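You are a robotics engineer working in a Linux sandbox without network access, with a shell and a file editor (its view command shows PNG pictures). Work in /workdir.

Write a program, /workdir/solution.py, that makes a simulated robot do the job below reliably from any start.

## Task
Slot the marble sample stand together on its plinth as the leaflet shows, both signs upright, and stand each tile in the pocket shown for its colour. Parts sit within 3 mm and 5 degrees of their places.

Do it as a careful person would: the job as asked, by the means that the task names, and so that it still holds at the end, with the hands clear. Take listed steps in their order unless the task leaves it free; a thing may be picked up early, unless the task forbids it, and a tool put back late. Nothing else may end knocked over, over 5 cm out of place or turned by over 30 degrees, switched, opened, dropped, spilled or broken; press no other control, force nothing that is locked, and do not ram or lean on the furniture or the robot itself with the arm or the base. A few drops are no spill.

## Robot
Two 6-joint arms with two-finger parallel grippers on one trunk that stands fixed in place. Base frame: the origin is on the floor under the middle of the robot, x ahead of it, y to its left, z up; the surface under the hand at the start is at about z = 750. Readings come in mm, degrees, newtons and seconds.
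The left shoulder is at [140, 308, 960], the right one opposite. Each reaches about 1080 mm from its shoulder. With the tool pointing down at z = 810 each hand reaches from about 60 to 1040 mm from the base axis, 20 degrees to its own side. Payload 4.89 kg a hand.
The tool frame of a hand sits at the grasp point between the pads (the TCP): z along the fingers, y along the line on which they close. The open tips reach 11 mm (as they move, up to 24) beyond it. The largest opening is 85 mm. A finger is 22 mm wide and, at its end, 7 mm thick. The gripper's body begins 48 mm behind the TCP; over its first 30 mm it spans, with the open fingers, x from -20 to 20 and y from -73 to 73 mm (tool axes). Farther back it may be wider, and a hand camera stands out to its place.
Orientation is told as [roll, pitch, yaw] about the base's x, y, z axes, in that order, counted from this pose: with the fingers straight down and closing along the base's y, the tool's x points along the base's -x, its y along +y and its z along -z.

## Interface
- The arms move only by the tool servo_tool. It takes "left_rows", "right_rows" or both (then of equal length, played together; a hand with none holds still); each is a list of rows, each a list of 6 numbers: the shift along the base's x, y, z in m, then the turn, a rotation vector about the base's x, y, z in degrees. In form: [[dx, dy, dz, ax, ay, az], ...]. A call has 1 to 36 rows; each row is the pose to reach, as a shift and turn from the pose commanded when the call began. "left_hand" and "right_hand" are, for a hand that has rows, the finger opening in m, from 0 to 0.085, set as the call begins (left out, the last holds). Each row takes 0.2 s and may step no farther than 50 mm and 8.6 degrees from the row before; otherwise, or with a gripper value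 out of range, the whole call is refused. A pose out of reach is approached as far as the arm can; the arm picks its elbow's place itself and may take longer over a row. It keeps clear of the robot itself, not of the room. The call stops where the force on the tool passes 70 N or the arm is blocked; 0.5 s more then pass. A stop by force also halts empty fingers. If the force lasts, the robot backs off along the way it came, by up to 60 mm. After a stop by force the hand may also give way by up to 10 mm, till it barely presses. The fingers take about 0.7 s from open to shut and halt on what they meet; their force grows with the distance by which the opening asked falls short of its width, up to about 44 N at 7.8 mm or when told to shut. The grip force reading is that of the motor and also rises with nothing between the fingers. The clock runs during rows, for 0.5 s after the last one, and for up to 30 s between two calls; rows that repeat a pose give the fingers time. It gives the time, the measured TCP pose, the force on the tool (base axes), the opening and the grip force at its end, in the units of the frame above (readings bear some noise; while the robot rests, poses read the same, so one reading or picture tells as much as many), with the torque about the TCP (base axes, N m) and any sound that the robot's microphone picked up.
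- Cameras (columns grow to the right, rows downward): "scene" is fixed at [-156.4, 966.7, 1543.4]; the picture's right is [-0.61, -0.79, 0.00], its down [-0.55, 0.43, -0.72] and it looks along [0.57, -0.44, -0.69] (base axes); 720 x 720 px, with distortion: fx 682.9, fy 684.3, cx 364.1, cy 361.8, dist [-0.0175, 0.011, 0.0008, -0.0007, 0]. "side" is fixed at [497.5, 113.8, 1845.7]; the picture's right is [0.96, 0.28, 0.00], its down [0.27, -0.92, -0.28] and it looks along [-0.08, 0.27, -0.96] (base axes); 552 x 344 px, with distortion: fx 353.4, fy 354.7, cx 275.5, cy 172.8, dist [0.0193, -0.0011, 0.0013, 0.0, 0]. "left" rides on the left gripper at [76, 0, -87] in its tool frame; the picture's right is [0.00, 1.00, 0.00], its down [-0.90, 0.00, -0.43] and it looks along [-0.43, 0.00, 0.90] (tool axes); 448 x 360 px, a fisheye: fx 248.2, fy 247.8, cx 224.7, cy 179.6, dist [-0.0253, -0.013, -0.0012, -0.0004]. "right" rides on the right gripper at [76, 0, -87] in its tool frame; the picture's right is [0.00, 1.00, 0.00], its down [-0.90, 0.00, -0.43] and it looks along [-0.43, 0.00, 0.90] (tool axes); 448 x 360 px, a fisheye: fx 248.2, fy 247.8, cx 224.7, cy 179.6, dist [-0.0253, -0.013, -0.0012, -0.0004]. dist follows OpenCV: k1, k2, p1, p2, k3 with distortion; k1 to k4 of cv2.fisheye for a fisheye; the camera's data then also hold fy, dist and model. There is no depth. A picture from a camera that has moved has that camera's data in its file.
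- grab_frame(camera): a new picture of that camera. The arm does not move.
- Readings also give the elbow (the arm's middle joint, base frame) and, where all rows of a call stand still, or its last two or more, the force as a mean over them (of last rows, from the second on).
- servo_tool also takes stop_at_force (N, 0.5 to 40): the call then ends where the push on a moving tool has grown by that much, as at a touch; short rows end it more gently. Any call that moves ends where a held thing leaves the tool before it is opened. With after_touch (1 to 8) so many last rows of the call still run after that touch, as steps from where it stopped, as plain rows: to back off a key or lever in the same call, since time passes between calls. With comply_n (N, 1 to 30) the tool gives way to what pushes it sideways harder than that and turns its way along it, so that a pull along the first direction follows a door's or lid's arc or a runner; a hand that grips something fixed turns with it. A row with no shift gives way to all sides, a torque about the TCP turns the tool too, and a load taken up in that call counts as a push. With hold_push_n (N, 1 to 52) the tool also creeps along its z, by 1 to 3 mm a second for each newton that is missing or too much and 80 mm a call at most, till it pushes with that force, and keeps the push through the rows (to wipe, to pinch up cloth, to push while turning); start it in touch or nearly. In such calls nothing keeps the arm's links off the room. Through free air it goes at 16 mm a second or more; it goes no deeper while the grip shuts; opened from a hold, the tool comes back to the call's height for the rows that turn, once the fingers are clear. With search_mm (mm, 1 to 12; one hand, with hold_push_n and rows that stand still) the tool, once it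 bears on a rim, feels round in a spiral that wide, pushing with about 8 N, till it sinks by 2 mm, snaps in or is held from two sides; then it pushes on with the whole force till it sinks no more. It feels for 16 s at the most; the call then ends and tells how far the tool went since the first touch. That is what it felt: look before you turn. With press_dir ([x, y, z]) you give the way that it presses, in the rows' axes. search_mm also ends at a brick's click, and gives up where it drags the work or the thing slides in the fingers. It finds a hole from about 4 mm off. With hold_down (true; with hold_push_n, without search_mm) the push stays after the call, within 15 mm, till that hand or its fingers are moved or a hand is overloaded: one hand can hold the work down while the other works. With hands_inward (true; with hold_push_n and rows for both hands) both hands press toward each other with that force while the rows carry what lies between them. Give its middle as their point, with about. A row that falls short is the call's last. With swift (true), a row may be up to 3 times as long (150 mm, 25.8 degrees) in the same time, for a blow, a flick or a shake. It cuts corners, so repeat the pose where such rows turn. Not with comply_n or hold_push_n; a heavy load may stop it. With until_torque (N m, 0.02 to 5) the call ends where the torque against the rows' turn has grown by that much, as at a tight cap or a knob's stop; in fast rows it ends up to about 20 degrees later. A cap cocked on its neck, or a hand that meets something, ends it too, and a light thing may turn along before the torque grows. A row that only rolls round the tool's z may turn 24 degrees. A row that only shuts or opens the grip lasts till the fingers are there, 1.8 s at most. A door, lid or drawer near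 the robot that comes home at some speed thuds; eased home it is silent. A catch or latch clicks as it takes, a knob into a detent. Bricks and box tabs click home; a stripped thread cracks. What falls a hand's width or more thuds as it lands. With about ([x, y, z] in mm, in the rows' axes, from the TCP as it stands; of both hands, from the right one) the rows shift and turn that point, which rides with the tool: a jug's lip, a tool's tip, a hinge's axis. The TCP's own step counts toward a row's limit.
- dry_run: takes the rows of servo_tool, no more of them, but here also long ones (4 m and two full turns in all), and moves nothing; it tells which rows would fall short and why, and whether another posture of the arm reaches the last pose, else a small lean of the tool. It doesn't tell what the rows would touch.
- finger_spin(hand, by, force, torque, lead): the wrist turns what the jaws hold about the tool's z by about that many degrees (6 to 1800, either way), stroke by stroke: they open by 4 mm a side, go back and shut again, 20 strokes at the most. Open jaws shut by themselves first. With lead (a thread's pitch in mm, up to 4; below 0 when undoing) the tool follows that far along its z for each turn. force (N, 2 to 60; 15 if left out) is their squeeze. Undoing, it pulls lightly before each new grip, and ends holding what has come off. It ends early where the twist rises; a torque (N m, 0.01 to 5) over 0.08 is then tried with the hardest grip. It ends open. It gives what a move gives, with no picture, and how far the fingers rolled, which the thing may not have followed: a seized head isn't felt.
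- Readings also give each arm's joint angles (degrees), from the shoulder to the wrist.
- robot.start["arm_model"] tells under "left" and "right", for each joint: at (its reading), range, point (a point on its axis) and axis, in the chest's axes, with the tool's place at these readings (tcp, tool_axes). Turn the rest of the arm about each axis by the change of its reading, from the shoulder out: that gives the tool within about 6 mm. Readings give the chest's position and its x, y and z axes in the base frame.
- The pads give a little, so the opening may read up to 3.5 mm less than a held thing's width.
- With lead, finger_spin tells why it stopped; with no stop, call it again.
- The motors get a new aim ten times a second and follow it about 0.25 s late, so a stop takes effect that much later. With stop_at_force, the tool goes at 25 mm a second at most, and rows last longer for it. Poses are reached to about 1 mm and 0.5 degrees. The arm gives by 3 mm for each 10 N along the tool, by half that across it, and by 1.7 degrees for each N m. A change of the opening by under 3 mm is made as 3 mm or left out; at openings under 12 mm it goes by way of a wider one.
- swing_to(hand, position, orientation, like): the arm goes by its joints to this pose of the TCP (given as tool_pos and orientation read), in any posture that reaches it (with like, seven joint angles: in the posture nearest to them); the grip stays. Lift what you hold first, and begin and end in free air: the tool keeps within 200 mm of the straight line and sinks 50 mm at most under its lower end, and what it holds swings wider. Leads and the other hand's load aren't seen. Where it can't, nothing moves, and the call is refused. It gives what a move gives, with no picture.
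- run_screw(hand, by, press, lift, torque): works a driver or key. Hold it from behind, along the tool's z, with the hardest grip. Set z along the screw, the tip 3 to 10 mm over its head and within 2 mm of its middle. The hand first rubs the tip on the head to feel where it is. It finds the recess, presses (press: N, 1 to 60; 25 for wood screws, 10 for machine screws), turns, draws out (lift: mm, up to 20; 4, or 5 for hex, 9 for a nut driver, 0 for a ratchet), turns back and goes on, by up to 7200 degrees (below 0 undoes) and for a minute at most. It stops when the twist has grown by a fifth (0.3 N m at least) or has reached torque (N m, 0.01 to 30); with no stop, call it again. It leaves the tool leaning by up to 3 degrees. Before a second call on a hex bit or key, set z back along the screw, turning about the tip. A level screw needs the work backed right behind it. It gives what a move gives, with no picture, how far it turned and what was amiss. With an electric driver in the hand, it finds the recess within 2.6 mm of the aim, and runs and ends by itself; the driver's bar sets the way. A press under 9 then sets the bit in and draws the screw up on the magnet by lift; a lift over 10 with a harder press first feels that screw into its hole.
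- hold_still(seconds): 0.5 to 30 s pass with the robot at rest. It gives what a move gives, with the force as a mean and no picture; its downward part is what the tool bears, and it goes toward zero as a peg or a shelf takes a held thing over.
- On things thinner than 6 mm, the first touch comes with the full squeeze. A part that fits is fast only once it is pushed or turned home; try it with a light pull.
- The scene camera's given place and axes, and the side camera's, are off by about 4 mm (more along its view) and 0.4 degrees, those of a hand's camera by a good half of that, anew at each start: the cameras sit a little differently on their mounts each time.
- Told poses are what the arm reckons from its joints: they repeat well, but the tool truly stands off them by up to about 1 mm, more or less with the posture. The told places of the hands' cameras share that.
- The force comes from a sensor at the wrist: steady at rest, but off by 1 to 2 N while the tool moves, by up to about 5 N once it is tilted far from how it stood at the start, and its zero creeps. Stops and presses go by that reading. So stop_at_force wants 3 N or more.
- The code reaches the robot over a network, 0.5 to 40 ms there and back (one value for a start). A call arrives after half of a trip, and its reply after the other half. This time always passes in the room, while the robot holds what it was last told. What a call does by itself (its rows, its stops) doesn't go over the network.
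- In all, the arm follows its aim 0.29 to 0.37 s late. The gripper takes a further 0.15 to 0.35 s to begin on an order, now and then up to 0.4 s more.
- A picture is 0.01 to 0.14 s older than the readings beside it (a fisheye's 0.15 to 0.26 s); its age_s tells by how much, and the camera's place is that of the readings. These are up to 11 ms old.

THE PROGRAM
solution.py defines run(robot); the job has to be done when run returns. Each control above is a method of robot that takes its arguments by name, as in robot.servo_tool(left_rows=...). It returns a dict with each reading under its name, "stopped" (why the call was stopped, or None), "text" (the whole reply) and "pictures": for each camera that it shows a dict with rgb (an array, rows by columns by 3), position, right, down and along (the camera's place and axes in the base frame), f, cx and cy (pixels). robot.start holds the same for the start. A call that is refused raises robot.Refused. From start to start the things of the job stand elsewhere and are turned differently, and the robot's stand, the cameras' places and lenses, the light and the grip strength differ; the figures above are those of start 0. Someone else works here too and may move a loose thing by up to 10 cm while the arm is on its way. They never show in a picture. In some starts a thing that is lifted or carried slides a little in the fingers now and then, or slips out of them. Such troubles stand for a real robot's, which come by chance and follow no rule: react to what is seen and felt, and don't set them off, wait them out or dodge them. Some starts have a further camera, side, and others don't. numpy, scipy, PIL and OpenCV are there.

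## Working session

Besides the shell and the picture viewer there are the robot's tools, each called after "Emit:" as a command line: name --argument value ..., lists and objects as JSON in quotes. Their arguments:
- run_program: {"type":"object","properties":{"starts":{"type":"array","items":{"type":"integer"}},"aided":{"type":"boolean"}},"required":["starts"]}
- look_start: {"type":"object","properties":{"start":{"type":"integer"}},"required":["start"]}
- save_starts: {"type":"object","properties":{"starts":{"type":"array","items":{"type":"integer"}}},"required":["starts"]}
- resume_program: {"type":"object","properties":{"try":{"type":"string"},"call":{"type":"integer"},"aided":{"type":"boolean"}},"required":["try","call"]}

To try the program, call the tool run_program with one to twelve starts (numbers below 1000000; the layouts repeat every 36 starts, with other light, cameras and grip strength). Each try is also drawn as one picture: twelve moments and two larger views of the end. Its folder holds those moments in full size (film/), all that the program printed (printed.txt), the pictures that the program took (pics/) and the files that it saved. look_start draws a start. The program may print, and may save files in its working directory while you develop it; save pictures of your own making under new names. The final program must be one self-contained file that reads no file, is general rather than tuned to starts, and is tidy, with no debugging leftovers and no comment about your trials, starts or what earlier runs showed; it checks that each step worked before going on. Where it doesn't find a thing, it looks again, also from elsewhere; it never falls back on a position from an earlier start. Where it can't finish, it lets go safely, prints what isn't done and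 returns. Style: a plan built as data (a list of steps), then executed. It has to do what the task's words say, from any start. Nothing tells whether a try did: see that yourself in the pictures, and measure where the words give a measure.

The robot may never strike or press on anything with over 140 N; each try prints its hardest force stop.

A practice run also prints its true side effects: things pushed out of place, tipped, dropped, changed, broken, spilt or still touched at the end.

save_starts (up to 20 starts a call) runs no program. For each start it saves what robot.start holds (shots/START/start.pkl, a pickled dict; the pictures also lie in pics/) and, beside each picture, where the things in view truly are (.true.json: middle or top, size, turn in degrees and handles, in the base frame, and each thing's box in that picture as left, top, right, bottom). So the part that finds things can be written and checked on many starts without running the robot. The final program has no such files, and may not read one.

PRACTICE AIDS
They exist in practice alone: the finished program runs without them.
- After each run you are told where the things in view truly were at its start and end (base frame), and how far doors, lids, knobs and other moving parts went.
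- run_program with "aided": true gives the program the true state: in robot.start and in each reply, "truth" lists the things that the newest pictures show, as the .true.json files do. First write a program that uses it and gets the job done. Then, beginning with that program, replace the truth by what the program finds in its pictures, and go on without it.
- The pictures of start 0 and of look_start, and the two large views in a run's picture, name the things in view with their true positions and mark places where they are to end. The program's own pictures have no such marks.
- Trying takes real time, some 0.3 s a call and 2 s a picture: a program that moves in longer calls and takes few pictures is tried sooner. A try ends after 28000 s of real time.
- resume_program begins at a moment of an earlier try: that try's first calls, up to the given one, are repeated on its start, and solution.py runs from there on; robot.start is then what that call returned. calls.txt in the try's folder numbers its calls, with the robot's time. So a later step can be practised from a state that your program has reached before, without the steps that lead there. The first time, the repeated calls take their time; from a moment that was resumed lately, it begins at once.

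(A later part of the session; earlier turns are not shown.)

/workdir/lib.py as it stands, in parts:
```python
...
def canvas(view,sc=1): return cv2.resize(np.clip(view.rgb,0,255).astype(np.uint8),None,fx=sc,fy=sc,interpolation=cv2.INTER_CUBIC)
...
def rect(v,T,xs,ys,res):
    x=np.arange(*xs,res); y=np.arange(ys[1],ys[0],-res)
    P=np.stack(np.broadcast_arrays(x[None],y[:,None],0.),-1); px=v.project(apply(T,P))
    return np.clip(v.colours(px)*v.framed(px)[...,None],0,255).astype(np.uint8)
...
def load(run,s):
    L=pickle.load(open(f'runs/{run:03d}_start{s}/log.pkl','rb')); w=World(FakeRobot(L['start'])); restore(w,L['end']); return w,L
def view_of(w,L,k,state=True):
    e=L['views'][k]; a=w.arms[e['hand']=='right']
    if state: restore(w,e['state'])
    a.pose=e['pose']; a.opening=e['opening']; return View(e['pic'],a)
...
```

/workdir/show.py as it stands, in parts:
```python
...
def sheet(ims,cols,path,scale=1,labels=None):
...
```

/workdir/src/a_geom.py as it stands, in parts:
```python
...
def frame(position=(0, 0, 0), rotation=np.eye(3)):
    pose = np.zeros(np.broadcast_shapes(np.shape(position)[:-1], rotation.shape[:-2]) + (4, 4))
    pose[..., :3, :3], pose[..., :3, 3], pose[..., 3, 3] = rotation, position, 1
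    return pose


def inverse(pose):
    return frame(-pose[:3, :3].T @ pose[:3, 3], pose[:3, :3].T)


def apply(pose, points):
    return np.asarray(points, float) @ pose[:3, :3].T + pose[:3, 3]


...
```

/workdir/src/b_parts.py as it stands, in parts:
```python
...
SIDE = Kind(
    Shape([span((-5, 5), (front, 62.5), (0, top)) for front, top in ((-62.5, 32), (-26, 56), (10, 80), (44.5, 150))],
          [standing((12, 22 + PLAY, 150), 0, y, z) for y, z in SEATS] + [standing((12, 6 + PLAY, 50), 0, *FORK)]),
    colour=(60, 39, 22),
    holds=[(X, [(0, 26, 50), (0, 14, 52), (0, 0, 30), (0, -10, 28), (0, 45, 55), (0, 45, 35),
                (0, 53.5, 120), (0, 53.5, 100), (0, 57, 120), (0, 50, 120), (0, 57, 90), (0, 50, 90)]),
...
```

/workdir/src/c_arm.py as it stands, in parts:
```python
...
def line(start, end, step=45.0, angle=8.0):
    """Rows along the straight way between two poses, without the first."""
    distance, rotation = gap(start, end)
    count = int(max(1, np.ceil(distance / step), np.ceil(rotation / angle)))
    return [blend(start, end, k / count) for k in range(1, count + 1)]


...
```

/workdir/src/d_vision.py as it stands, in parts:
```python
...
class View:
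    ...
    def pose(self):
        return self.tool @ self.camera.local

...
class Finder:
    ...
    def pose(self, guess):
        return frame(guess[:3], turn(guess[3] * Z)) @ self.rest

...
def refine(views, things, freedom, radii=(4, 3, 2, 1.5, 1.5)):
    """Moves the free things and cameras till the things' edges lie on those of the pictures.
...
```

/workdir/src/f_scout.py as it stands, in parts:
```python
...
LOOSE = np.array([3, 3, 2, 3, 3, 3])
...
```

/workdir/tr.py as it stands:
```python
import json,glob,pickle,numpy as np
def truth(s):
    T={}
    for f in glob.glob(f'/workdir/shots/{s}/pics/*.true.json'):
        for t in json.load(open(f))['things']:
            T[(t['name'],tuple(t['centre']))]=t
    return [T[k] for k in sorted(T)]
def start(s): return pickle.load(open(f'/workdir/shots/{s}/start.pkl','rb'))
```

```bash
cd /workdir && cat src/g_grips.py src/h_plan.py src/i_work.py
```

```text
# ---------------------------------------------------------------- choosing grips

SMALLEST_PAD, WORST = 110.0, 1e3


def opening_for(width, spare=4.5):
    return round(max(width + spare, 14.0), 1)


def hand_solids(width):
    """The hand, both shut on a part of that width and just open."""
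    return np.vstack([gripper(opening_for(width)), gripper(width)[:10]])


class Grips:
    """The ways to hold a kind of part: tool poses in the part's frame, with their widths and costs."""

    def __init__(self, kind):
        boxes, found = kind.shape.boxes, []
        pad = np.stack(np.meshgrid(np.arange(-10, 11, 2.0), 0, -np.arange(0.5, 37, 1.0)), axis=-1).reshape(-1, 3)
        for axis, spots in kind.holds:
            k = axis.argmax()
            for spot, sign, angle in itertools.product(spots, (-1, 1), np.arange(0, 360, 7.5)):
                way = turn(angle * axis) @ np.roll(axis, 1)
                rotation = np.column_stack([np.cross(sign * axis, way), sign * axis, way])
                points = spot + pad @ rotation.T
                over = np.delete((points[:, None] > boxes[:, 0]) & (points[:, None] < boxes[:, 1]), k, axis=2).all(axis=2)
                lows = np.where(over, boxes[:, 0, k], np.inf).min(axis=1)
                highs = np.where(over, boxes[:, 1, k], -np.inf).max(axis=1)
                width, touching = highs.max() - lows.min(), (lows == lows.min()) & (highs == highs.max())
                if 0 < width < FULL_OPENING - 10 and 2 * touching.sum() >= SMALLEST_PAD:
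                    tip = spot + axis * (lows.min() + width / 2 - spot[k])
                    lever = points[touching].mean(axis=0) - kind.pivot
                    cost = 3 * max(1 - touching.sum() / 220, 0) ** 2 + (np.linalg.norm(np.delete(lever, k)) / 55) ** 2
                    found.append((frame(tip - tip_reach(width) * way, rotation), round(width, 1), cost))
        tools, widths, costs = map(np.array, zip(*found))
        free = np.zeros(len(tools), bool)
        for width in set(widths):
            hand = np.delete(hand_solids(width), [0, 5, 17, 22], axis=0)
            free[widths == width] = clearance(moved(hand, tools[widths == width]), blocks(boxes), limit=2) > 1
        self.tools, self.widths, self.costs = tools[free], widths[free], costs[free]

    def add(self, tool, width):
        nearest = self.widths[np.abs(self.widths - width).argmin()]
        self.tools, self.widths = np.vstack([self.tools, [tool]]), np.append(self.widths, nearest)
        self.costs = np.append(self.costs, 2.0)


@cache
def grips_of(kind):
    return Grips(kind)


@dataclass
class Transfer:
    """One pick and put: the hold is the tool's pose in the part's frame; the part is let go so far above its target."""
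    arm: Arm
    hold: np.ndarray
    width: float
    target: np.ndarray
    drop: float
    final: bool
    cost: float


class Planner:
    """Finds how to take one part to a goal: at once, or by setting it down on the way for another grip."""

    def __init__(self, world, part):
        self.world, self.part, self.grips = world, part, copy.copy(grips_of(part.kind))
        self.held = np.zeros(len(self.grips.costs), bool)
        if part.parent:
            self.grips.add(inverse(part.local), round(part.parent.holding))
            self.held = np.append(self.held, True)
        self.fixed = {arm: world.obstacles(arm, without=part, parked=True) for arm in world.working}

    def strain(self, arm, tools):
        """What reach and tilt cost at these tool poses."""
        tilt = angle_between(tools[..., :3, 2], -Z)
        slack = np.minimum(arm.slack(tools), arm.slack(shifted(tools, 40 * Z)) + 1)
        return np.where((slack > 2) & (tilt < 100), (tilt / 42) ** 2 + np.maximum(12 - slack, 0) / 6, WORST)

    def rate(self, arm, pose, so_far):
        """Adds to each grip's cost what it takes to come down to the part at that pose, and to go up again."""
        tools = pose @ self.grips.tools
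        costs = so_far + self.strain(arm, tools)
        for width in set(self.grips.widths):
            chosen = (self.grips.widths == width) & (costs < WORST)
            if chosen.any():
                room = clearance(arm.solids(tools[chosen], hand_solids(width)), self.fixed[arm], 250 * Z, limit=5)
                costs[chosen] += np.where(room + self.held[chosen] > 0, 1.5 * (1 - room / 5) ** 2, WORST)
        return costs

    def finishes(self, arm, goal, drops, so_far):
        """For each grip its least cost with the put at the goal, and the target and drop that give it."""
        ways = [(goal @ symmetry, drop) for symmetry in self.part.kind.symmetries for drop in drops]
        costs, back = [], self.world.plinth.pose[:3, 1]
        for target, drop in ways:
            cameras = (target @ self.grips.tools @ CAMERA_MOUNT)[:, :3, 3]
            behind = np.clip((cameras - goal[:3, 3]) @ back / 60, 0, 1)
            costs.append(self.rate(arm, shifted(target, drop * Z), so_far + 3 * behind + drop / 5))
        return np.min(costs, axis=0), [ways[k] for k in np.argmin(costs, axis=0)]

    def transfer(self, arm, costs, target, drop, final):
        best = costs.argmin()
        return Transfer(arm, self.grips.tools[best], self.grips.widths[best], target, drop, final, costs[best])

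    def bare_spots(self, count=6):
        """Spots on the bare table between the trays, the plinth and the leaflet, the roomiest first."""
        world = self.world
        things = [thing for thing in world.things if thing is not self.part]
        corners = np.vstack([apply(thing.pose, thing.kind.shape.corners) for thing in things if not thing.kind.holds])
        hull = cv2.convexHull(np.float32(corners[corners[:, 2] < world.table + 25, :2]))
        spots = world.plinth.pose[:3, 3] + np.array(grid(15, 24))
        spots = spots[[cv2.pointPolygonTest(hull, tuple(spot[:2]), True) > 15 for spot in spots]]
        posts = beam(spots + Z, spots + 2 * Z, 1, 1, X)[:, None]
        rooms = clearance(posts, np.vstack([thing.solids for thing in things]), 40 * Z, limit=70)
        for _ in range(count):
            best = rooms.argmax()
            if rooms[best] > 15:
                yield spots[best]
            rooms[np.linalg.norm(spots - spots[best], axis=1) < 60] = 0

    def stages(self):
        """Poses in which the part could stand by itself on the bare table, each with its cost."""
        poses, costs = zip(*[(frame(spot, turn(yaw * Z)) @ rest, 4 / tipping) for spot in self.bare_spots()
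                             for rest, tipping in self.part.kind.stands for yaw in range(0, 360, 15)] or [(np.eye(4), WORST)])
        others = np.vstack([thing.solids for thing in self.world.things if thing is not self.part])
        room = clearance(moved(blocks([self.part.kind.shape.bounds]), np.array(poses)), others, 200 * Z, limit=40)
        return np.array(poses)[room > 12], (costs + 2 * (1 - room / 40))[room > 12]

    def by_stage(self, picks, goal, drops):
        """The first of two transfers; failing that, one to a stage from which the search can start afresh."""
        arms, tools, (poses, bases) = list(picks), self.grips.tools, self.stages()
        puts = {arm: self.finishes(arm, goal, drops, self.grips.costs)[0] for arm in arms}

        def hope(ends):
            bounds = [(self.strain(arm, poses[:, None] @ tools[few]) + ends[arm][few]).min(axis=1)
                      for arm in arms for few in [np.argsort(ends[arm])[:240:2]]]
            return np.min(bounds, axis=0)

        options = []
        for k in np.argsort(bases + hope(picks) + np.minimum(hope(puts), WORST / 2))[:60]:
            first = min((self.transfer(arm, self.rate(arm, poses[k], picks[arm]), poses[k], 0, False) for arm in arms),
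                        key=lambda transfer: transfer.cost)
            if first.cost < WORST:
                second = min(self.rate(arm, poses[k], puts[arm]).min() for arm in arms)
                first.cost += bases[k] + min(second, WORST / 2 + 20 * self.world.random.random())
                options.append(first)
                if sum(option.cost < WORST / 2 for option in options) >= 10:
                    break
        return options

    def plan(self, goal, drops=(0,)):
        """The next transfer on the way to the goal, or None."""
        part = self.part
        picks = {arm: np.where(self.held & (arm is part.parent), 0, WORST) if part.parent else
                 self.rate(arm, part.pose, self.grips.costs) for arm in self.world.working}
        options = []
        for arm, so_far in picks.items():
            costs, ways = self.finishes(arm, goal, drops, so_far)
            options.append(self.transfer(arm, costs, *ways[costs.argmin()], True))
        if min(option.cost for option in options) > 14 and min(costs.min() for costs in picks.values()) < WORST:
            options += self.by_stage(picks, goal, drops)
        best = min(options, key=lambda option: option.cost + 6 * (not option.final))
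        return best if best.cost < WORST else None
# ---------------------------------------------------------------- the plan


@dataclass(eq=False)
class Step:
    """One part to fit. Its place is told from the plinth; rims are the heights above it at which it can catch.

    It bears on the parts of earlier steps (or on the plinth, for None) at the two points given with them.
    """
    label: str
    kind: Kind
    place: np.ndarray
    rims: tuple
    bearings: tuple
    drops: tuple = (0,)
    part: Thing = None

    @property
    def points(self):
        return np.array([point for _, point in self.bearings])


def make_plan(colours):
    """The steps in the leaflet's order; colours holds the tiles' names in rows from the front."""
    foot = PLINTH_TOP - SIDE_SLOT
    plate = Step('the brass plate', PLATE, frame((0, PLATE_Y, PLINTH_TOP - PLATE_SLOT)), (PLATE_SLOT,),
                 ((None, -40 * X), (None, 40 * X)))
    sides = [Step(f'the {name} side', SIDE, frame((x, SIDE_Y, foot)), (SIDE_SLOT,), ((None, -60 * Y), (None, 60 * Y)))
             for name, x in (('left', -SIDE_X), ('right', SIDE_X))]
    on_sides = ((sides[0], -SIDE_X * X), (sides[1], SIDE_X * X))
    rails = [Step(f'the {name} rail', RAIL, frame((0, SIDE_Y + y, foot + z - NOTCH)), (2 * NOTCH, NOTCH), on_sides)
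             for name, (y, z) in zip(('front', 'middle', 'back'), SEATS)]
    header = Step('the header sign', HEADER, frame((0, SIDE_Y + FORK[0], foot + FORK[1] - NOTCH)),
                  (SIDE.shape.size[2] - FORK[1] + NOTCH, NOTCH), on_sides)
    tiles = [Step(f'the {row[k]} tile', TILES[row[k]], rail.place @ frame((POCKETS_X[k], 0, RAIL.shape.size[2] - POCKET)),
                  (POCKET,), ((rail, -25 * X), (rail, 25 * X)), drops=(0, 4, 8))
             for rail, row in zip(rails[::-1], colours[::-1]) for k in (0, 2, 1)]
    return [plate, *sides, *rails, header, *tiles]
# ---------------------------------------------------------------- doing the steps

ABOVE, BELOW = 3.0, 3.0
HOPS = (0, 0.8, -0.8, 1.7, -1.7)
TRIES = 10


class Fitter:
    """Carries out the steps of a plan, and checks each before the next."""

    def __init__(self, world, scout):
        self.world, self.scout = world, scout

    def goal(self, step):
        """The step's place, shifted and turned with the parts that it bears on."""
        points = step.points
        shifts = np.array([apply(inverse(step.place) @ (other.part.local @ inverse(other.place) if other else np.eye(4))
                                 @ step.place, point) - point for other, point in step.bearings])
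        return nudged(self.world.plinth.pose @ step.place, points, shifts * (1, 1, 0))

    def choose(self, step):
        """The part that is easiest to take to the step's place, and its next transfer."""
        world = self.world
        self.scout.find_missing()
        parts = [part for part in world.parts if part.kind is step.kind and part.known and part.parent is not world.plinth]
        parts = [part for part in parts if part.parent] or parts
        options = [(Planner(world, part).plan(self.goal(step), step.drops), part) for part in parts]
        options = [option for option in options if option[0]]
        if not options:
            for part in parts:
                if part.parent is None:
                    part.forget()
            raise NoWay(f'no way is found to take {step.label}')
        transfer, part = min(options, key=lambda option: option[0].cost)
        if transfer.final:
            symmetry = inverse(self.goal(step)) @ transfer.target
            part.local = part.local @ inverse(symmetry)
            transfer.hold, transfer.target = symmetry @ transfer.hold, self.goal(step)
        return part, transfer

    def roomy_opening(self, arm, part, tool, width):
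        """The opening that leaves most room between the part and its neighbours, for the way down or up."""
        fixed = self.world.obstacles(arm, without=part, parked=True)
        openings = [opening_for(width, spare) for spare in (4.5, 7, 10, 14, 19, 24)]
        rooms = [float(clearance(arm.solids(tool, gripper(opening)), fixed, 250 * Z)) for opening in openings]
        if rooms[0] < -1:
            raise Changed(f'there is no room for the hand at the {part.name}')
        return max(zip(np.minimum(np.add(rooms, 1), (np.array(openings) - width) / 2).round(1), openings))[1]

    def clear_of(self, part, tool, opening):
        """The tool's pose raised till the fingers are just over the part."""
        fingers = moved(gripper(opening)[:10], tool)
        return shifted(tool, max(part.heights.max() + 8 - (fingers[:, 0, 2] - extents(fingers)[:, 2]).min(), 10) * Z)

    def pick(self, part, transfer):
        world, arm, views = self.world, transfer.arm, []
        for high in (True, False):
            grasp = part.pose @ transfer.hold
            opening = self.roomy_opening(arm, part, grasp, transfer.width)
            world.travel(arm, self.clear_of(part, grasp, opening), opening, stay_above=high)
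            views.append(world.look(arm))
            self.scout.confirm(part, views)
        grasp = part.pose @ transfer.hold
        opening = self.roomy_opening(arm, part, grasp, transfer.width)
        over = shifted(grasp, (arm.aim[2, 3] - grasp[2, 3]) * Z)
        try:
            arm.go(line(arm.aim, over) + line(over, grasp, 5), opening, rest=1, stop_at_force=7)
            slip = inverse(arm.pose) @ part.pose @ transfer.hold
            arm.go([], max(transfer.width - 10, 0))
            if not -4.5 < arm.opening - transfer.width < 2:
                raise Trouble(f'the fingers did not close on the {part.name}')
        except Trouble:
            arm.play([], opening)
            arm.play(line(arm.aim, shifted(arm.aim, (over[2, 3] - arm.aim[2, 3]) * Z), 15))
            part.forget()
            raise
        part.parent, arm.holding = arm, arm.opening
        part.local = frame(slip[:3, 3] * (1, 0, 1), turn(turn_of(slip) * Y)) @ inverse(transfer.hold)
        arm.go([shifted(arm.aim, height * Z) for height in (2, 5, 9, 14)])

    def bring(self, part, transfer, goal, height):
        """Takes the held part to a height over its goal, looking twice; goal gives the pose as it is known by then."""
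        world, arm = self.world, transfer.arm
        for high in (True, False):
            planned = goal() @ inverse(part.local)
            world.travel(arm, shifted(planned, (height + 2) * Z), stay_above=high)
            self.scout.measure(world.look(arm), part)
            if max(gap(goal() @ inverse(part.local), planned)) > 4:
                raise Changed(f'the {part.name} or its place has moved')

    def resisted(self, arm, unloaded, points):
        """How far the arm gives at these points under the push that it feels."""
        force, moment = arm.force - unloaded[0], arm.moment - unloaded[1]
        return (0.3 * force[2] + np.cross(np.radians(1.7 * moment), points - arm.pose[:3, 3])[:, 2]).max()

    def insert(self, step, part, drop):
        """Lowers the held part past each rim; where it catches, it is rocked about, then set on a little aside."""
        arm, goal, points = part.parent, self.goal(step), step.points
        shifts = np.tile((step.rims[0] + ABOVE) * Z, (2, 1))

        def tool(shifts):
            return nudged(goal, points, shifts) @ inverse(part.local)

        def caught(ends):
            return self.resisted(arm, unloaded, apply(goal, points[ends])) > 1.2

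        unloaded = arm.force, arm.moment
        order = np.argsort(np.linalg.norm(apply(part.local, points), axis=1))
        groups = [order] if step.bearings[0][0] is step.bearings[1][0] else [order[:1], order[1:]]
        for rim, ends in itertools.product(step.rims, groups):
            lowered = np.isin(range(2), ends)[:, None]
            for hop in HOPS:
                over, under = (np.where(lowered, shifts * (1, 1, 0) + height * Z, shifts) + hop * X
                               for height in (rim + ABOVE, rim - BELOW))
                lift = [tool(over - hop * X), tool(over), tool(over)] if hop else [tool(over)]
                arm.go(lift + line(tool(over), tool(under), 2), rest=2)
                stuck = caught(ends)
                if stuck:
                    circles = [radius * turn(45 * k * Z) @ X for radius in (1.6, 2.6) for k in range(8)]
                    arm.go([tool(under + lowered * circle) for circle in circles] + [tool(under)], rest=2)
                if not stuck or not caught(ends):
                    shifts = under
                    break
            else:
                arm.go(line(arm.aim, tool(np.tile((step.rims[0] + 10) * Z, (2, 1))), 3))
                raise Trouble(f'{step.label} does not go in')
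        arm.go(line(arm.aim, tool(shifts * (1, 1, 0) + (drop or -1) * Z), 2), rest=2)
        self.resisted(arm, unloaded, apply(goal, points))

    def let_go(self, part, pose, parent=None):
        arm = part.parent
        opening = self.roomy_opening(arm, part, arm.aim, arm.holding)
        arm.go([], opening)
        part.put(pose, parent)
        arm.go(line(arm.aim, self.clear_of(part, arm.aim, opening), 10), rest=2)
        arm.settle()

    def put(self, step, part, transfer):
        arm = transfer.arm
        if not transfer.final:
            self.bring(part, transfer, lambda: transfer.target, 6)
            arm.go(line(arm.aim, shifted(transfer.target, -Z) @ inverse(part.local), 1.5), rest=2)
            return self.let_go(part, transfer.target)
        self.bring(part, transfer, lambda: self.goal(step), step.rims[0] + ABOVE + 2)
        self.insert(step, part, transfer.drop)
        self.scout.measure(self.world.look(arm), part)
        distance, angle = gap(part.pose, shifted(self.goal(step), transfer.drop * Z))
        if distance > 6 or angle > 5:
            arm.go(line(arm.aim, shifted(arm.aim, (step.rims[0] + 10) * Z), 3))
            raise Changed(f'{step.label} has slid in the fingers')
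        self.let_go(part, self.goal(step), self.world.plinth)
        if self.scout.seated(part, step.place, self.world.look(arm)):
            step.part = part

    def recover(self):
        """After trouble, finds out whether the hands still hold their parts."""
        for arm in self.world.working:
            part = self.world.held(arm)
            if part:
                arm.play([], rest=2)
                if arm.opening < arm.holding - 2:
                    part.forget()

    def fit(self, step):
        for _ in range(TRIES):
            try:
                part, transfer = self.choose(step)
                if part.parent is None:
                    self.pick(part, transfer)
                self.put(step, part, transfer)
            except Trouble as trouble:
                print(f'{step.label}: {trouble}')
                self.recover()
            if step.part:
                return
        raise Trouble(f'{step.label} could not be fitted')
```

```bash
cd /workdir && cat lib.py dev_log.py dev_run.py dev_x.py ov.py nt.sh planes.py build.py ed.py
```

```text
import os; os.environ["OMP_NUM_THREADS"]=os.environ["OPENBLAS_NUM_THREADS"]="1"
import build,time,pickle,glob,sys,os
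open('/tmp/sol_%d.py'%os.getpid(),'w').write(build.source())
exec(compile(build.source(),'/tmp/sol_%d.py'%os.getpid(),'exec'))
from show import sheet
import tr
np.set_printoptions(precision=2,suppress=True,linewidth=200)
class FakeRobot:
    def __init__(s,st): s.start=st
def draw(im,view,kind,pose,sc=1,col=(0,255,0)):
    P=apply(pose,kind.shape.points); P=P[~hidden(blocks(kind.shape.boxes,pose),view.eye,P)]
    for q in (view.project(P)+.5)*sc-.5: cv2.circle(im,tuple(np.round(np.clip(q,-999,9999)*16).astype(int)),10,col,-1,cv2.LINE_AA,4)
def canvas(view,sc=1): return cv2.resize(np.clip(view.rgb,0,255).astype(np.uint8),None,fx=sc,fy=sc,interpolation=cv2.INTER_CUBIC)
def kind_of(name):
    for k,v in (('plinth',PLINTH),('side',SIDE),('rail',RAIL),('header',HEADER),('plate',PLATE)):
        if k in name: return v
    return TILES[name.split()[0]] if 'tile' in name else None
def load_survey(s,run='008'):
    st,pics=pickle.load(open(f'runs/{run}_start{s}/survey.pkl','rb')); w=World(FakeRobot(st)); V=[]
    for h,T,o,p,tag in pics:
        a=w.arms[h=='right']; a.pose=T; a.opening=o; v=View(p,a); v.tag=tag; v.hand=h; V.append(v)
    return w,V
def show_all(views,things,path='v/a.png',sc=1.6,cols=2):
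    ims=[]
    for v in views:
        im=canvas(v,sc)
        for t,ch in outline(v,things).items():
            for q in (v.project(apply(t.pose,t.kind.shape.points[ch]))+.5)*sc-.5: cv2.circle(im,tuple(np.round(q*16).astype(int)),9,(0,255,255),-1,cv2.LINE_AA,4)
        ims.append(im)
    sheet(ims,cols,path)
def calibrated(s):
    w,V=load_survey(s); ov=[v for v in V if v.tag in('over','cal')]
    r=max(Finder(PLINTH,PLINTH.rests[0],ov,[750.],w.random).search(np.array([500,200,0]),1000),key=lambda x:x[0]); w.plinth.put(r[1])
    free={w.plinth:np.array([5,5,.3,.1,.1,3])}; w.plinth.local[2,3]=750
    for a in w.arms: free[a.camera]=np.array([2.5,2.5,2.5,.25,.25,.25])
    refine(V,[w.plinth],free); return w,V
def room(s):
    T={t['name']:np.array(t['centre'],float) for t in tr.truth(s)}
    a,b=T['red marble tile'],T['white marble tile']; ex=unit((b-a)*(1,1,0)); ey=np.cross(Z,ex)
    return frame((a+b)/2*(1,1,0)+750*Z,np.array([ex,ey,Z]).T)
def rect(v,T,xs,ys,res):
    x=np.arange(*xs,res); y=np.arange(ys[1],ys[0],-res)
    P=np.stack(np.broadcast_arrays(x[None],y[:,None],0.),-1); px=v.project(apply(T,P))
    return np.clip(v.colours(px)*v.framed(px)[...,None],0,255).astype(np.uint8)
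def restore(w,state):
    every=[w.plinth,w.leaflet,*w.trays,*w.parts]; par={'plinth':w.plinth,'left':w.arms[0],'right':w.arms[1],None:None}
    for t,(l,p) in zip(every,state['things']): t.local=None if l is None else l.copy(); t.parent=par[p]
    for a,(c,b,cal,pose,aim,o) in zip(w.arms,state['arms']): a.camera.local=c.copy(); a.balance=b; a.calibrated=cal; a.pose=pose; a.aim=aim; a.opening=o
    w.surveyed=state['surveyed']
def load(run,s):
    L=pickle.load(open(f'runs/{run:03d}_start{s}/log.pkl','rb')); w=World(FakeRobot(L['start'])); restore(w,L['end']); return w,L
def view_of(w,L,k,state=True):
    e=L['views'][k]; a=w.arms[e['hand']=='right']
    if state: restore(w,e['state'])
    a.pose=e['pose']; a.opening=e['opening']; return View(e['pic'],a)
def against_truth(w,s,T=None):
    T=T or tr.truth(s); o=[]
    for p in [w.plinth]+w.parts:
        if not p.known: o.append(p.name+' ?'); continue
        c=[x for x in T if kind_of(x['name']) is p.kind]
        if c:
            x=min(c,key=lambda x:np.linalg.norm(p.centre-x['centre'])); d=p.centre-x['centre']
            o.append(f"{p.name.split()[0]}({d[0]:.0f},{d[1]:.0f},{d[2]:.0f})"+(f"t{np.degrees(np.arccos(p.pose[2,2])):.0f}" if p.pose[2,2]<.9995 else ''))
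    return ' '.join(o)
COLOURS=[['white','pink','yellow'],['red','green','blue'],['orange','purple','black']]
def describe(t,part,w):
    tool=t.target@t.hold; pick=part.pose@t.hold; I=inverse(w.plinth.pose)
    return (f"{t.arm.name[0]} {'final' if t.final else 'STAGE'} c{t.cost:.1f} w{t.width:.0f} tip{apply(inverse(part.kind.rests[0])@np.eye(4) if 0 else np.eye(4),apply(t.hold,(0,0,tip_reach(t.width)))).round().astype(int)} tilt{angle_between(pick[:3,2],-Z):.0f}/{angle_between(tool[:3,2],-Z):.0f} "
            f"cam{(apply(I@tool,CAMERA_MOUNT[:3,3])-apply(I,t.target[:3,3])).round().astype(int)} drop{t.drop}")
def after(w,L,k):
    """view k with the world as it was fitted to it (the state stored with the next picture)"""
    restore(w,L['views'][k+1]['state'] if k+1<len(L['views']) else L['end']); return view_of(w,L,k,False)
def overlay(v,things,sc=2):
    im=canvas(v,sc)
    for t,ch in outline(v,things).items():
        for q in (v.project(apply(t.pose,t.kind.shape.points[ch]))+.5)*sc-.5: cv2.circle(im,tuple(np.round(q*16).astype(int)),10,(0,255,255),-1,cv2.LINE_AA,4)
    return im
import pickle, time
LOG = dict(views=[], notes=[])
def instrument(robot):
    """keeps every picture with the world's state, and the robot's time"""
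    robot.now = 0.0
    servo = robot.servo_tool
    def servo2(**k):
        r = servo(**k); robot.now = r.get('time', 0); robot.last = r; robot.ncalls += 1
        if r['stopped']: print(f'   [{robot.now:.0f}s #{robot.ncalls}] stopped: {r["stopped"]}')
        return r
    robot.ncalls = 0
    robot.servo_tool = servo2
    def look(self, arm):
        r = robot.grab_frame(camera=arm.name); p = r['pictures'][arm.name]; robot.ncalls += 1
        LOG['views'].append(dict(hand=arm.name, pose=arm.pose, opening=arm.opening, pic=p, t=robot.now, call=robot.ncalls, state=snapshot(self), truth=r.get('truth')))
        v = View(p, arm); v.number = len(LOG['views']) - 1
        return v
    World.look = look
def snapshot(w):
    every = [w.plinth, w.leaflet, *w.trays, *w.parts]
    return dict(things=[(None if t.local is None else t.local.copy(), None if t.parent is None else t.parent.name) for t in every], surveyed=w.surveyed,
                arms=[(a.camera.local.copy(), a.balance.copy(), a.calibrated, a.pose.copy(), a.aim.copy(), a.opening) for a in w.arms])
def dump(robot, w):
    LOG['end'] = snapshot(w); LOG['start'] = robot.start
    pickle.dump(LOG, open('log.pkl', 'wb'))
def spy(cls, name, after):
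    old = getattr(cls, name)
    def new(self, *a, **k):
        r = old(self, *a, **k); after(self, r, *a, **k); return r
    setattr(cls, name, new)
def f1(v): return '(' + ' '.join(f'{x:.1f}' for x in np.ravel(v)) + ')'
def dp(a, b):
    d = inverse(a) @ b; return f1(d[:3, 3]) + f1(turn_of(d))
def log(*a): LOG['notes'].append(' '.join(map(str, a)))
def watch(robot, w):
    def stamp(): return f'[{robot.now:.0f}s #{robot.ncalls} v{len(LOG["views"]) - 1}]'
    def chosen(self, r, step):
        part, t = r; tool = t.target @ t.hold
        log(stamp(), step.label, t.arm.name[0], 'final' if t.final else 'STAGE', f'c{t.cost:.1f} w{t.width:.0f} drop{t.drop} tip', f1(apply(t.hold, (0, 0, tip_reach(t.width)))), 'way', f1(t.hold[:3, 2]))
        self.cur = step
    spy(Fitter, 'choose', chosen)
    oc = Scout.confirm
    def confirm(self, part, views):
        before = part.pose; m = self.settle(part, views); after = part.pose; part.local = before
        log('  ', stamp(), f'confirm {m:.2f}', dp(before, after), f'z{apply(after, part.kind.shape.corners)[:, 2].min() - 750:.1f} tilt{angle_between(np.abs(after[2, :3]).max() * Z, Z):.1f}'); return oc(self, part, views)
    Scout.confirm = confirm
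    spy(Fitter, 'pick', lambda self, r, part, t: log('  ', stamp(), f'held w{t.arm.opening:.1f} F', f1(t.arm.force)))
    om = Scout.measure
    def measure(self, view, held):
        a, b = held.local, w.plinth.pose; r = om(self, view, held); d = held.local @ inverse(a)
        log('  ', stamp(), f'measure held {r[held][0]:.2f}/{r[held][1]:.0f}', f1(d[:3, 3]) + f1(turn_of(d)), f'plinth {r[w.plinth][0]:.2f}/{r[w.plinth][1]:.0f}', dp(b, w.plinth.pose)); return r
    Scout.measure = measure
    def res(self, r, arm, unloaded, points):
        part = w.held(arm); g = self.goal(self.cur)
        log('     ', stamp(), f'give {r:.1f} F', f1(arm.force - unloaded[0]), 'M', f1(10 * (arm.moment - unloaded[1])), 'at', f1(apply(inverse(g) @ part.pose, self.cur.points) - self.cur.points))
    spy(Fitter, 'resisted', res)
    os_ = Scout.seated
    def seated(self, part, place, view):
        e = part.local; m = self.judge(part, [view], LOOSE); l = part.local; part.local = e; r = os_(self, part, place, view)
        log('  ', stamp(), f'seated {r} {m:.2f}', dp(place, l), '->', dp(place, part.local)); return r
    Scout.seated = seated
def run(robot):
    instrument(robot); w = World(robot); s = Scout(w); watch(robot, w); LOG['steps'] = []
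    try:
        s.survey(); print('missing', [t.name for t in [w.leaflet, *w.trays, *w.parts] if not t.known], 'views', len(LOG['views']), 't', robot.now)
        LOG['colours'] = s.read_leaflet(); plan = make_plan(LOG['colours']); f = Fitter(w, s)
        for step in plan:
            LOG['steps'].append(dict(call=robot.ncalls, state=snapshot(w), parts=[w.parts.index(x.part) for x in plan if x.part]))
            f.fit(step)
        for arm in w.working: w.park(arm)
        print('done', robot.now)
    except Exception:
        import traceback; print(traceback.format_exc()[-700:])
    finally:
        dump(robot, w); open('notes.txt', 'w').write('\n'.join(LOG['notes']) + '\n')
def run(robot):
    instrument(robot); w = World(robot); s = Scout(w); np.set_printoptions(precision=2, suppress=True)
    try:
        s.survey(); arm = w.working[0]; c = w.plinth.centre
        for roll in (100, -100, 60):
            v = w.inspect(c, 230, roll=roll); poses = []
            for k in range(4):
                w.plinth.local = w.plinth.local.copy(); refine([v], w.things, {w.plinth: AS_SEEN}); poses.append((arm.pose, inverse(v.pose) @ w.plinth.pose))
                arm.go([]); v = w.look(arm)
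            print([(np.round(gap(p[0], poses[-1][0]), 2).tolist(), np.round(gap(p[1], poses[-1][1]), 2).tolist()) for p in poses[:3]])
        side = min((p for p in w.parts if p.kind is SIDE), key=lambda p: np.linalg.norm(p.centre - arm.base)); plate, header = w.parts[:2]
        for p, spot, axis in ((side, (0, 53, 135), X), (plate, (0, 0, 18), Y), (header, (90, 0, 20), Y)):
            for sign in (-1, 1):
                v = w.inspect(apply(p.pose, spot), 170 if p is side else 200, sight=unit(sign * p.pose[:3, :3] @ axis - 0.6 * Z)); print(p.name, v and v.number)
    finally: dump(robot, w)
# ov.py RUN START k k ... : overlays as fitted
from lib import *
w,L=load(int(sys.argv[1]),int(sys.argv[2])); ims=[]; ks=sys.argv[3:]
for k in ks:
    v=after(w,L,int(k)); v.rgb=255*(v.rgb/255)**.75; ims.append(overlay(v,w.things,2 if len(ks)<=4 else 1.5))
sheet(ims,2 if len(ks)<=4 else 3,'v/a.png')
#!/bin/bash
# nt.sh RUNDIR PATTERN [N]: the notes of the step(s) that match
awk -v p="$2" '/^\[/{on=($0~p)} on' runs/$1/notes.txt | head -${3:-30} | sed 's/  */ /g; s/-0\.0/0/g; s/0\.0/0/g' | cut -c1-150
from lib import *
def plane_rows(v,things,t,radius=2.5):
    ch=outline(v,things)[t]; sh=t.kind.shape
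    if len(ch)<3: return []
    P=apply(t.pose,sh.points[ch]); px=v.project(P); R=t.pose[:3,:3]
    way=unit(v.project(P+.1*sh.tangents[ch]@R.T)-px); n=way[:,::-1]*(-1,1)
    off,clear=nearest_edges(v,px,n,radius); rows=[]
    for i,c in enumerate(ch):
        r={}
        for nn in sh.normals[c]:
            k=np.abs(nn).argmax(); r[(k,round(sh.points[c][k],1))]=dot((v.project(P[i:i+1]+.1*R[:,k])[0]-px[i])/.1,n[i])
        rows.append((r,off[i],clear[i]))
    return rows
def solve(rows):
    keys=sorted({k for r,_,_ in rows for k in r}); A=np.array([[r.get(k,0) for k in keys] for r,_,_ in rows]); b=np.array([o for _,o,_ in rows]); c=np.array([x for _,_,x in rows]); x=np.zeros(len(keys))
    for it in range(12):
        wt=c/(1+((b-A@x)/(2 if it<4 else .7))**2)**1.5; H=(A.T*wt)@A+np.eye(len(keys))*.3; x=np.linalg.solve(H,(A.T*wt)@b)
    sd=np.sqrt(np.diag(np.linalg.inv(H)))
    for ax in range(3): print('xyz'[ax],' '.join(f'{k[1]}:{d:+.1f}({e:.1f})' for k,d,e in zip(keys,x,sd) if k[0]==ax))
import glob,sys
def source(extra=(),upto='z'):
    fs=[f for f in sorted(glob.glob('/workdir/src/?_*.py')) if f.split('/')[-1][0]<=upto]+list(extra)
    return '\n\n'.join(open(f).read().rstrip()+'\n' for f in fs)
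if __name__=='__main__':
    open('/workdir/solution.py','w').write(source(sys.argv[1:]))
def sub(path,a,b,n=1):
    path=path if '/' in path or path.endswith('.py') else __import__('glob').glob(f'/workdir/src/{path}_*.py')[0]
    s=open(path).read(); assert s.count(a)>=1,(path,a); assert n==0 or s.count(a)==1,('many',path,a); open(path,'w').write(s.replace(a,b))
```

```bash
cd /workdir && cat > _a.py <<'E'
from lib import *
w,L=load(13,17); ims=[]
for k in (23,24,25,26,27,28):
    v=view_of(w,L,k); v.rgb=255*(v.rgb/255)**.7; ims.append(canvas(v,1.5))
sheet(ims,3,'v/a.png')
E
python _a.py
```

```text
(no output)
```

View /workdir/v/a.png

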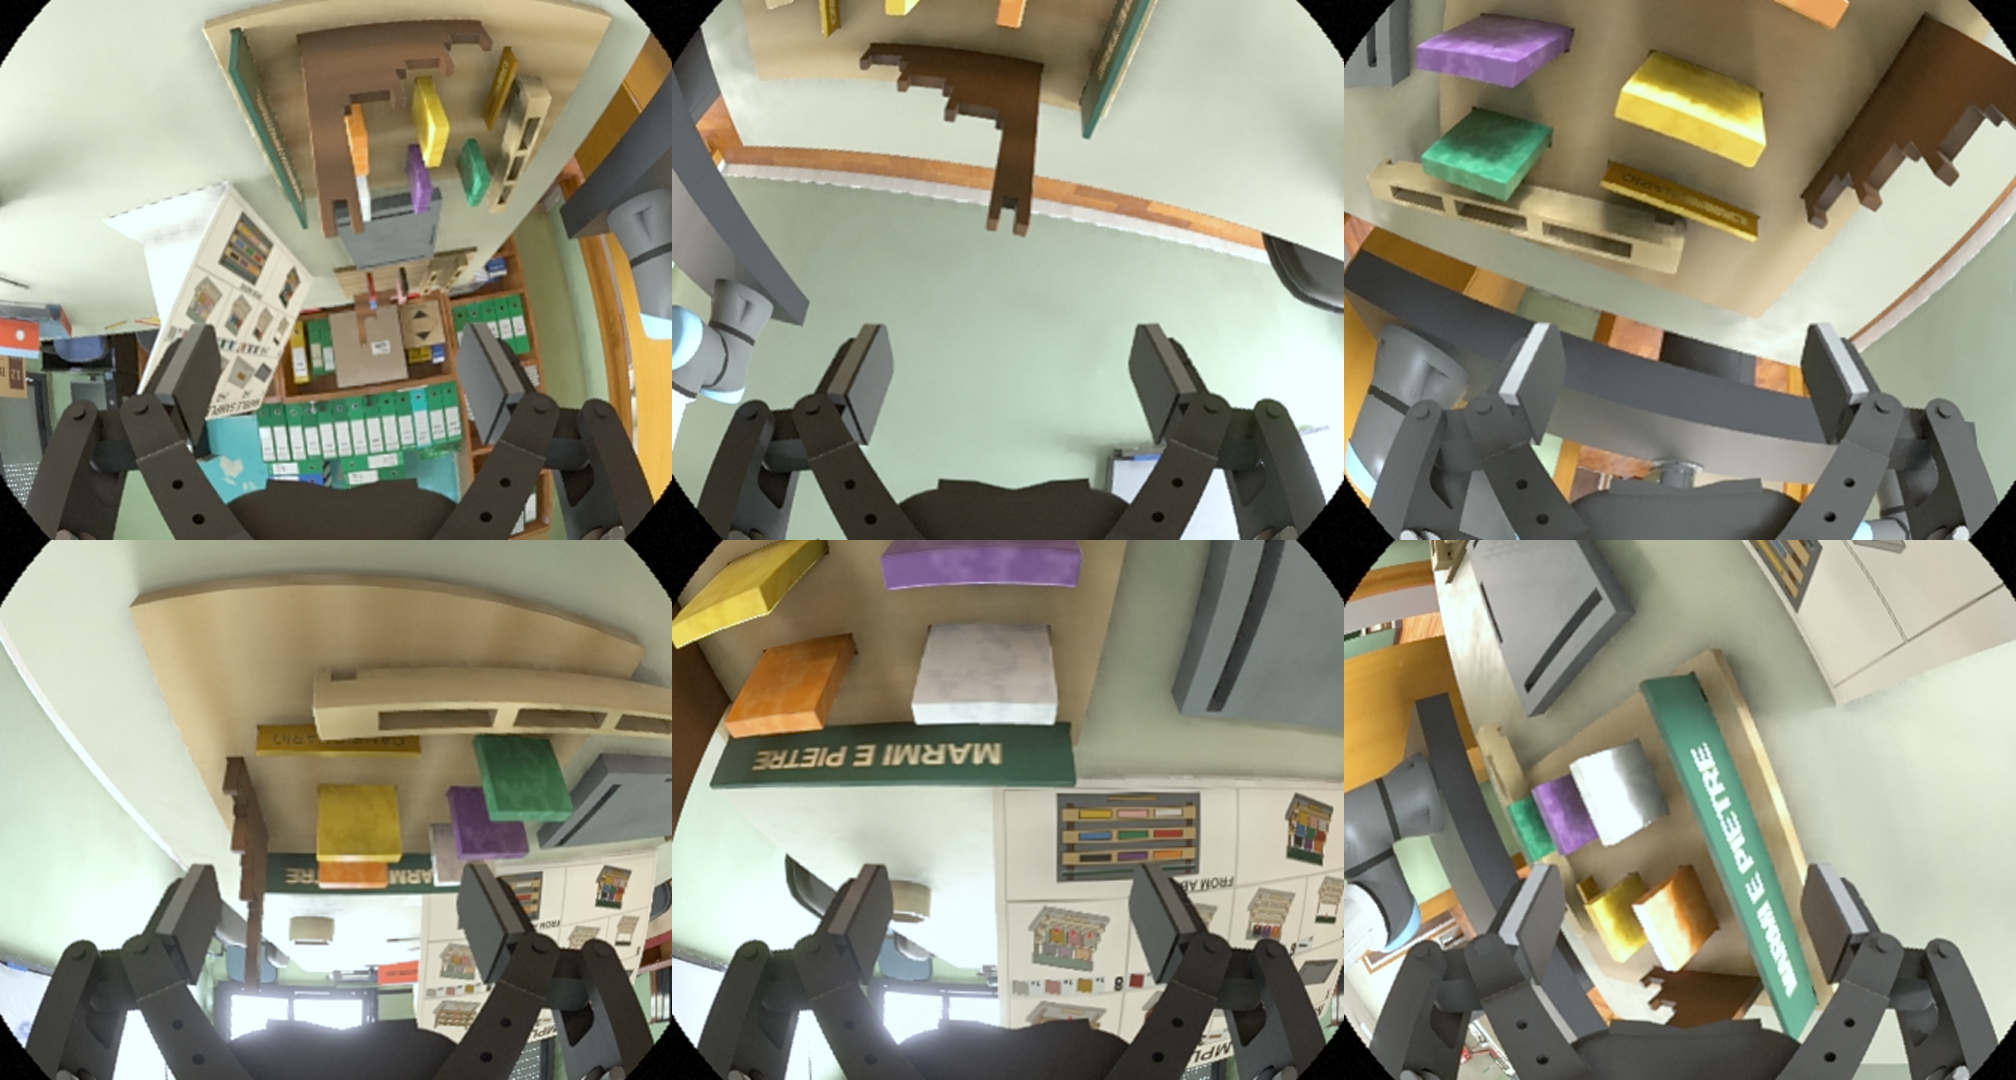

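```bash
cd /workdir && cat > _a.py <<'E'
from lib import *
from planes import *
w,L=load(13,17); ims=[]; rows=[]
for k in (23,24):
    v=view_of(w,L,k); sides=[p for p in w.parts if p.kind is SIDE]
    side=min(sides,key=lambda p:np.linalg.norm(p.centre-v.eye))
    r=refine([v],w.things,{side:LOOSE}); print(r[side], side.pose[:3,3])
    sg=np.sign(apply(inverse(side.pose),v.eye)[0])
    T=side.pose@frame((5*sg,0,0),np.array([Y,Z,X]).T)
    v.rgb=255*(v.rgb/255)**.6
    im=rect(v,T,(30,80),(110,160),0.08)
    for z in range(110,161,10):
        cv2.line(im,(0,int((160-z)/.08)),(40,int((160-z)/.08)),(255,0,0),1); cv2.putText(im,str(z),(45,int((160-z)/.08)),0,.5,(255,0,0))
    for z in (136,142): cv2.line(im,(200,int((160-z)/.08)),(400,int((160-z)/.08)),(0,255,255),1)
    ims.append(im)
for k in (25,26):
    v=view_of(w,L,k); p=w.parts[0]; r=refine([v],w.things,{p:LOOSE}); print(r[p],p.pose[:3,3])
    sg=np.sign(apply(inverse(p.pose),v.eye)[1]); T=p.pose@frame((0,2.5*sg,0),np.array([-sg*X,Z,sg*Y]).T); v.rgb=255*(v.rgb/255)**.6
    ims.append(rect(v,T,(-50,50),(-10,35),0.16))
sheet(ims,2,'v/a.png')
E
python _a.py
```

```text
(np.float64(0.8058042818971963), np.float64(520.8945474510108)) [508.46  98.95 752.22]
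(np.float64(0.8249804654527241), np.float64(459.0777116043858)) [508.64  99.3  753.11]
(np.float64(0.8400606835466481), np.float64(202.07826959930927)) [420.81 166.34 752.62]
(np.float64(0.775892397196921), np.float64(230.849067496452)) [420.27 166.13 753.43]
```

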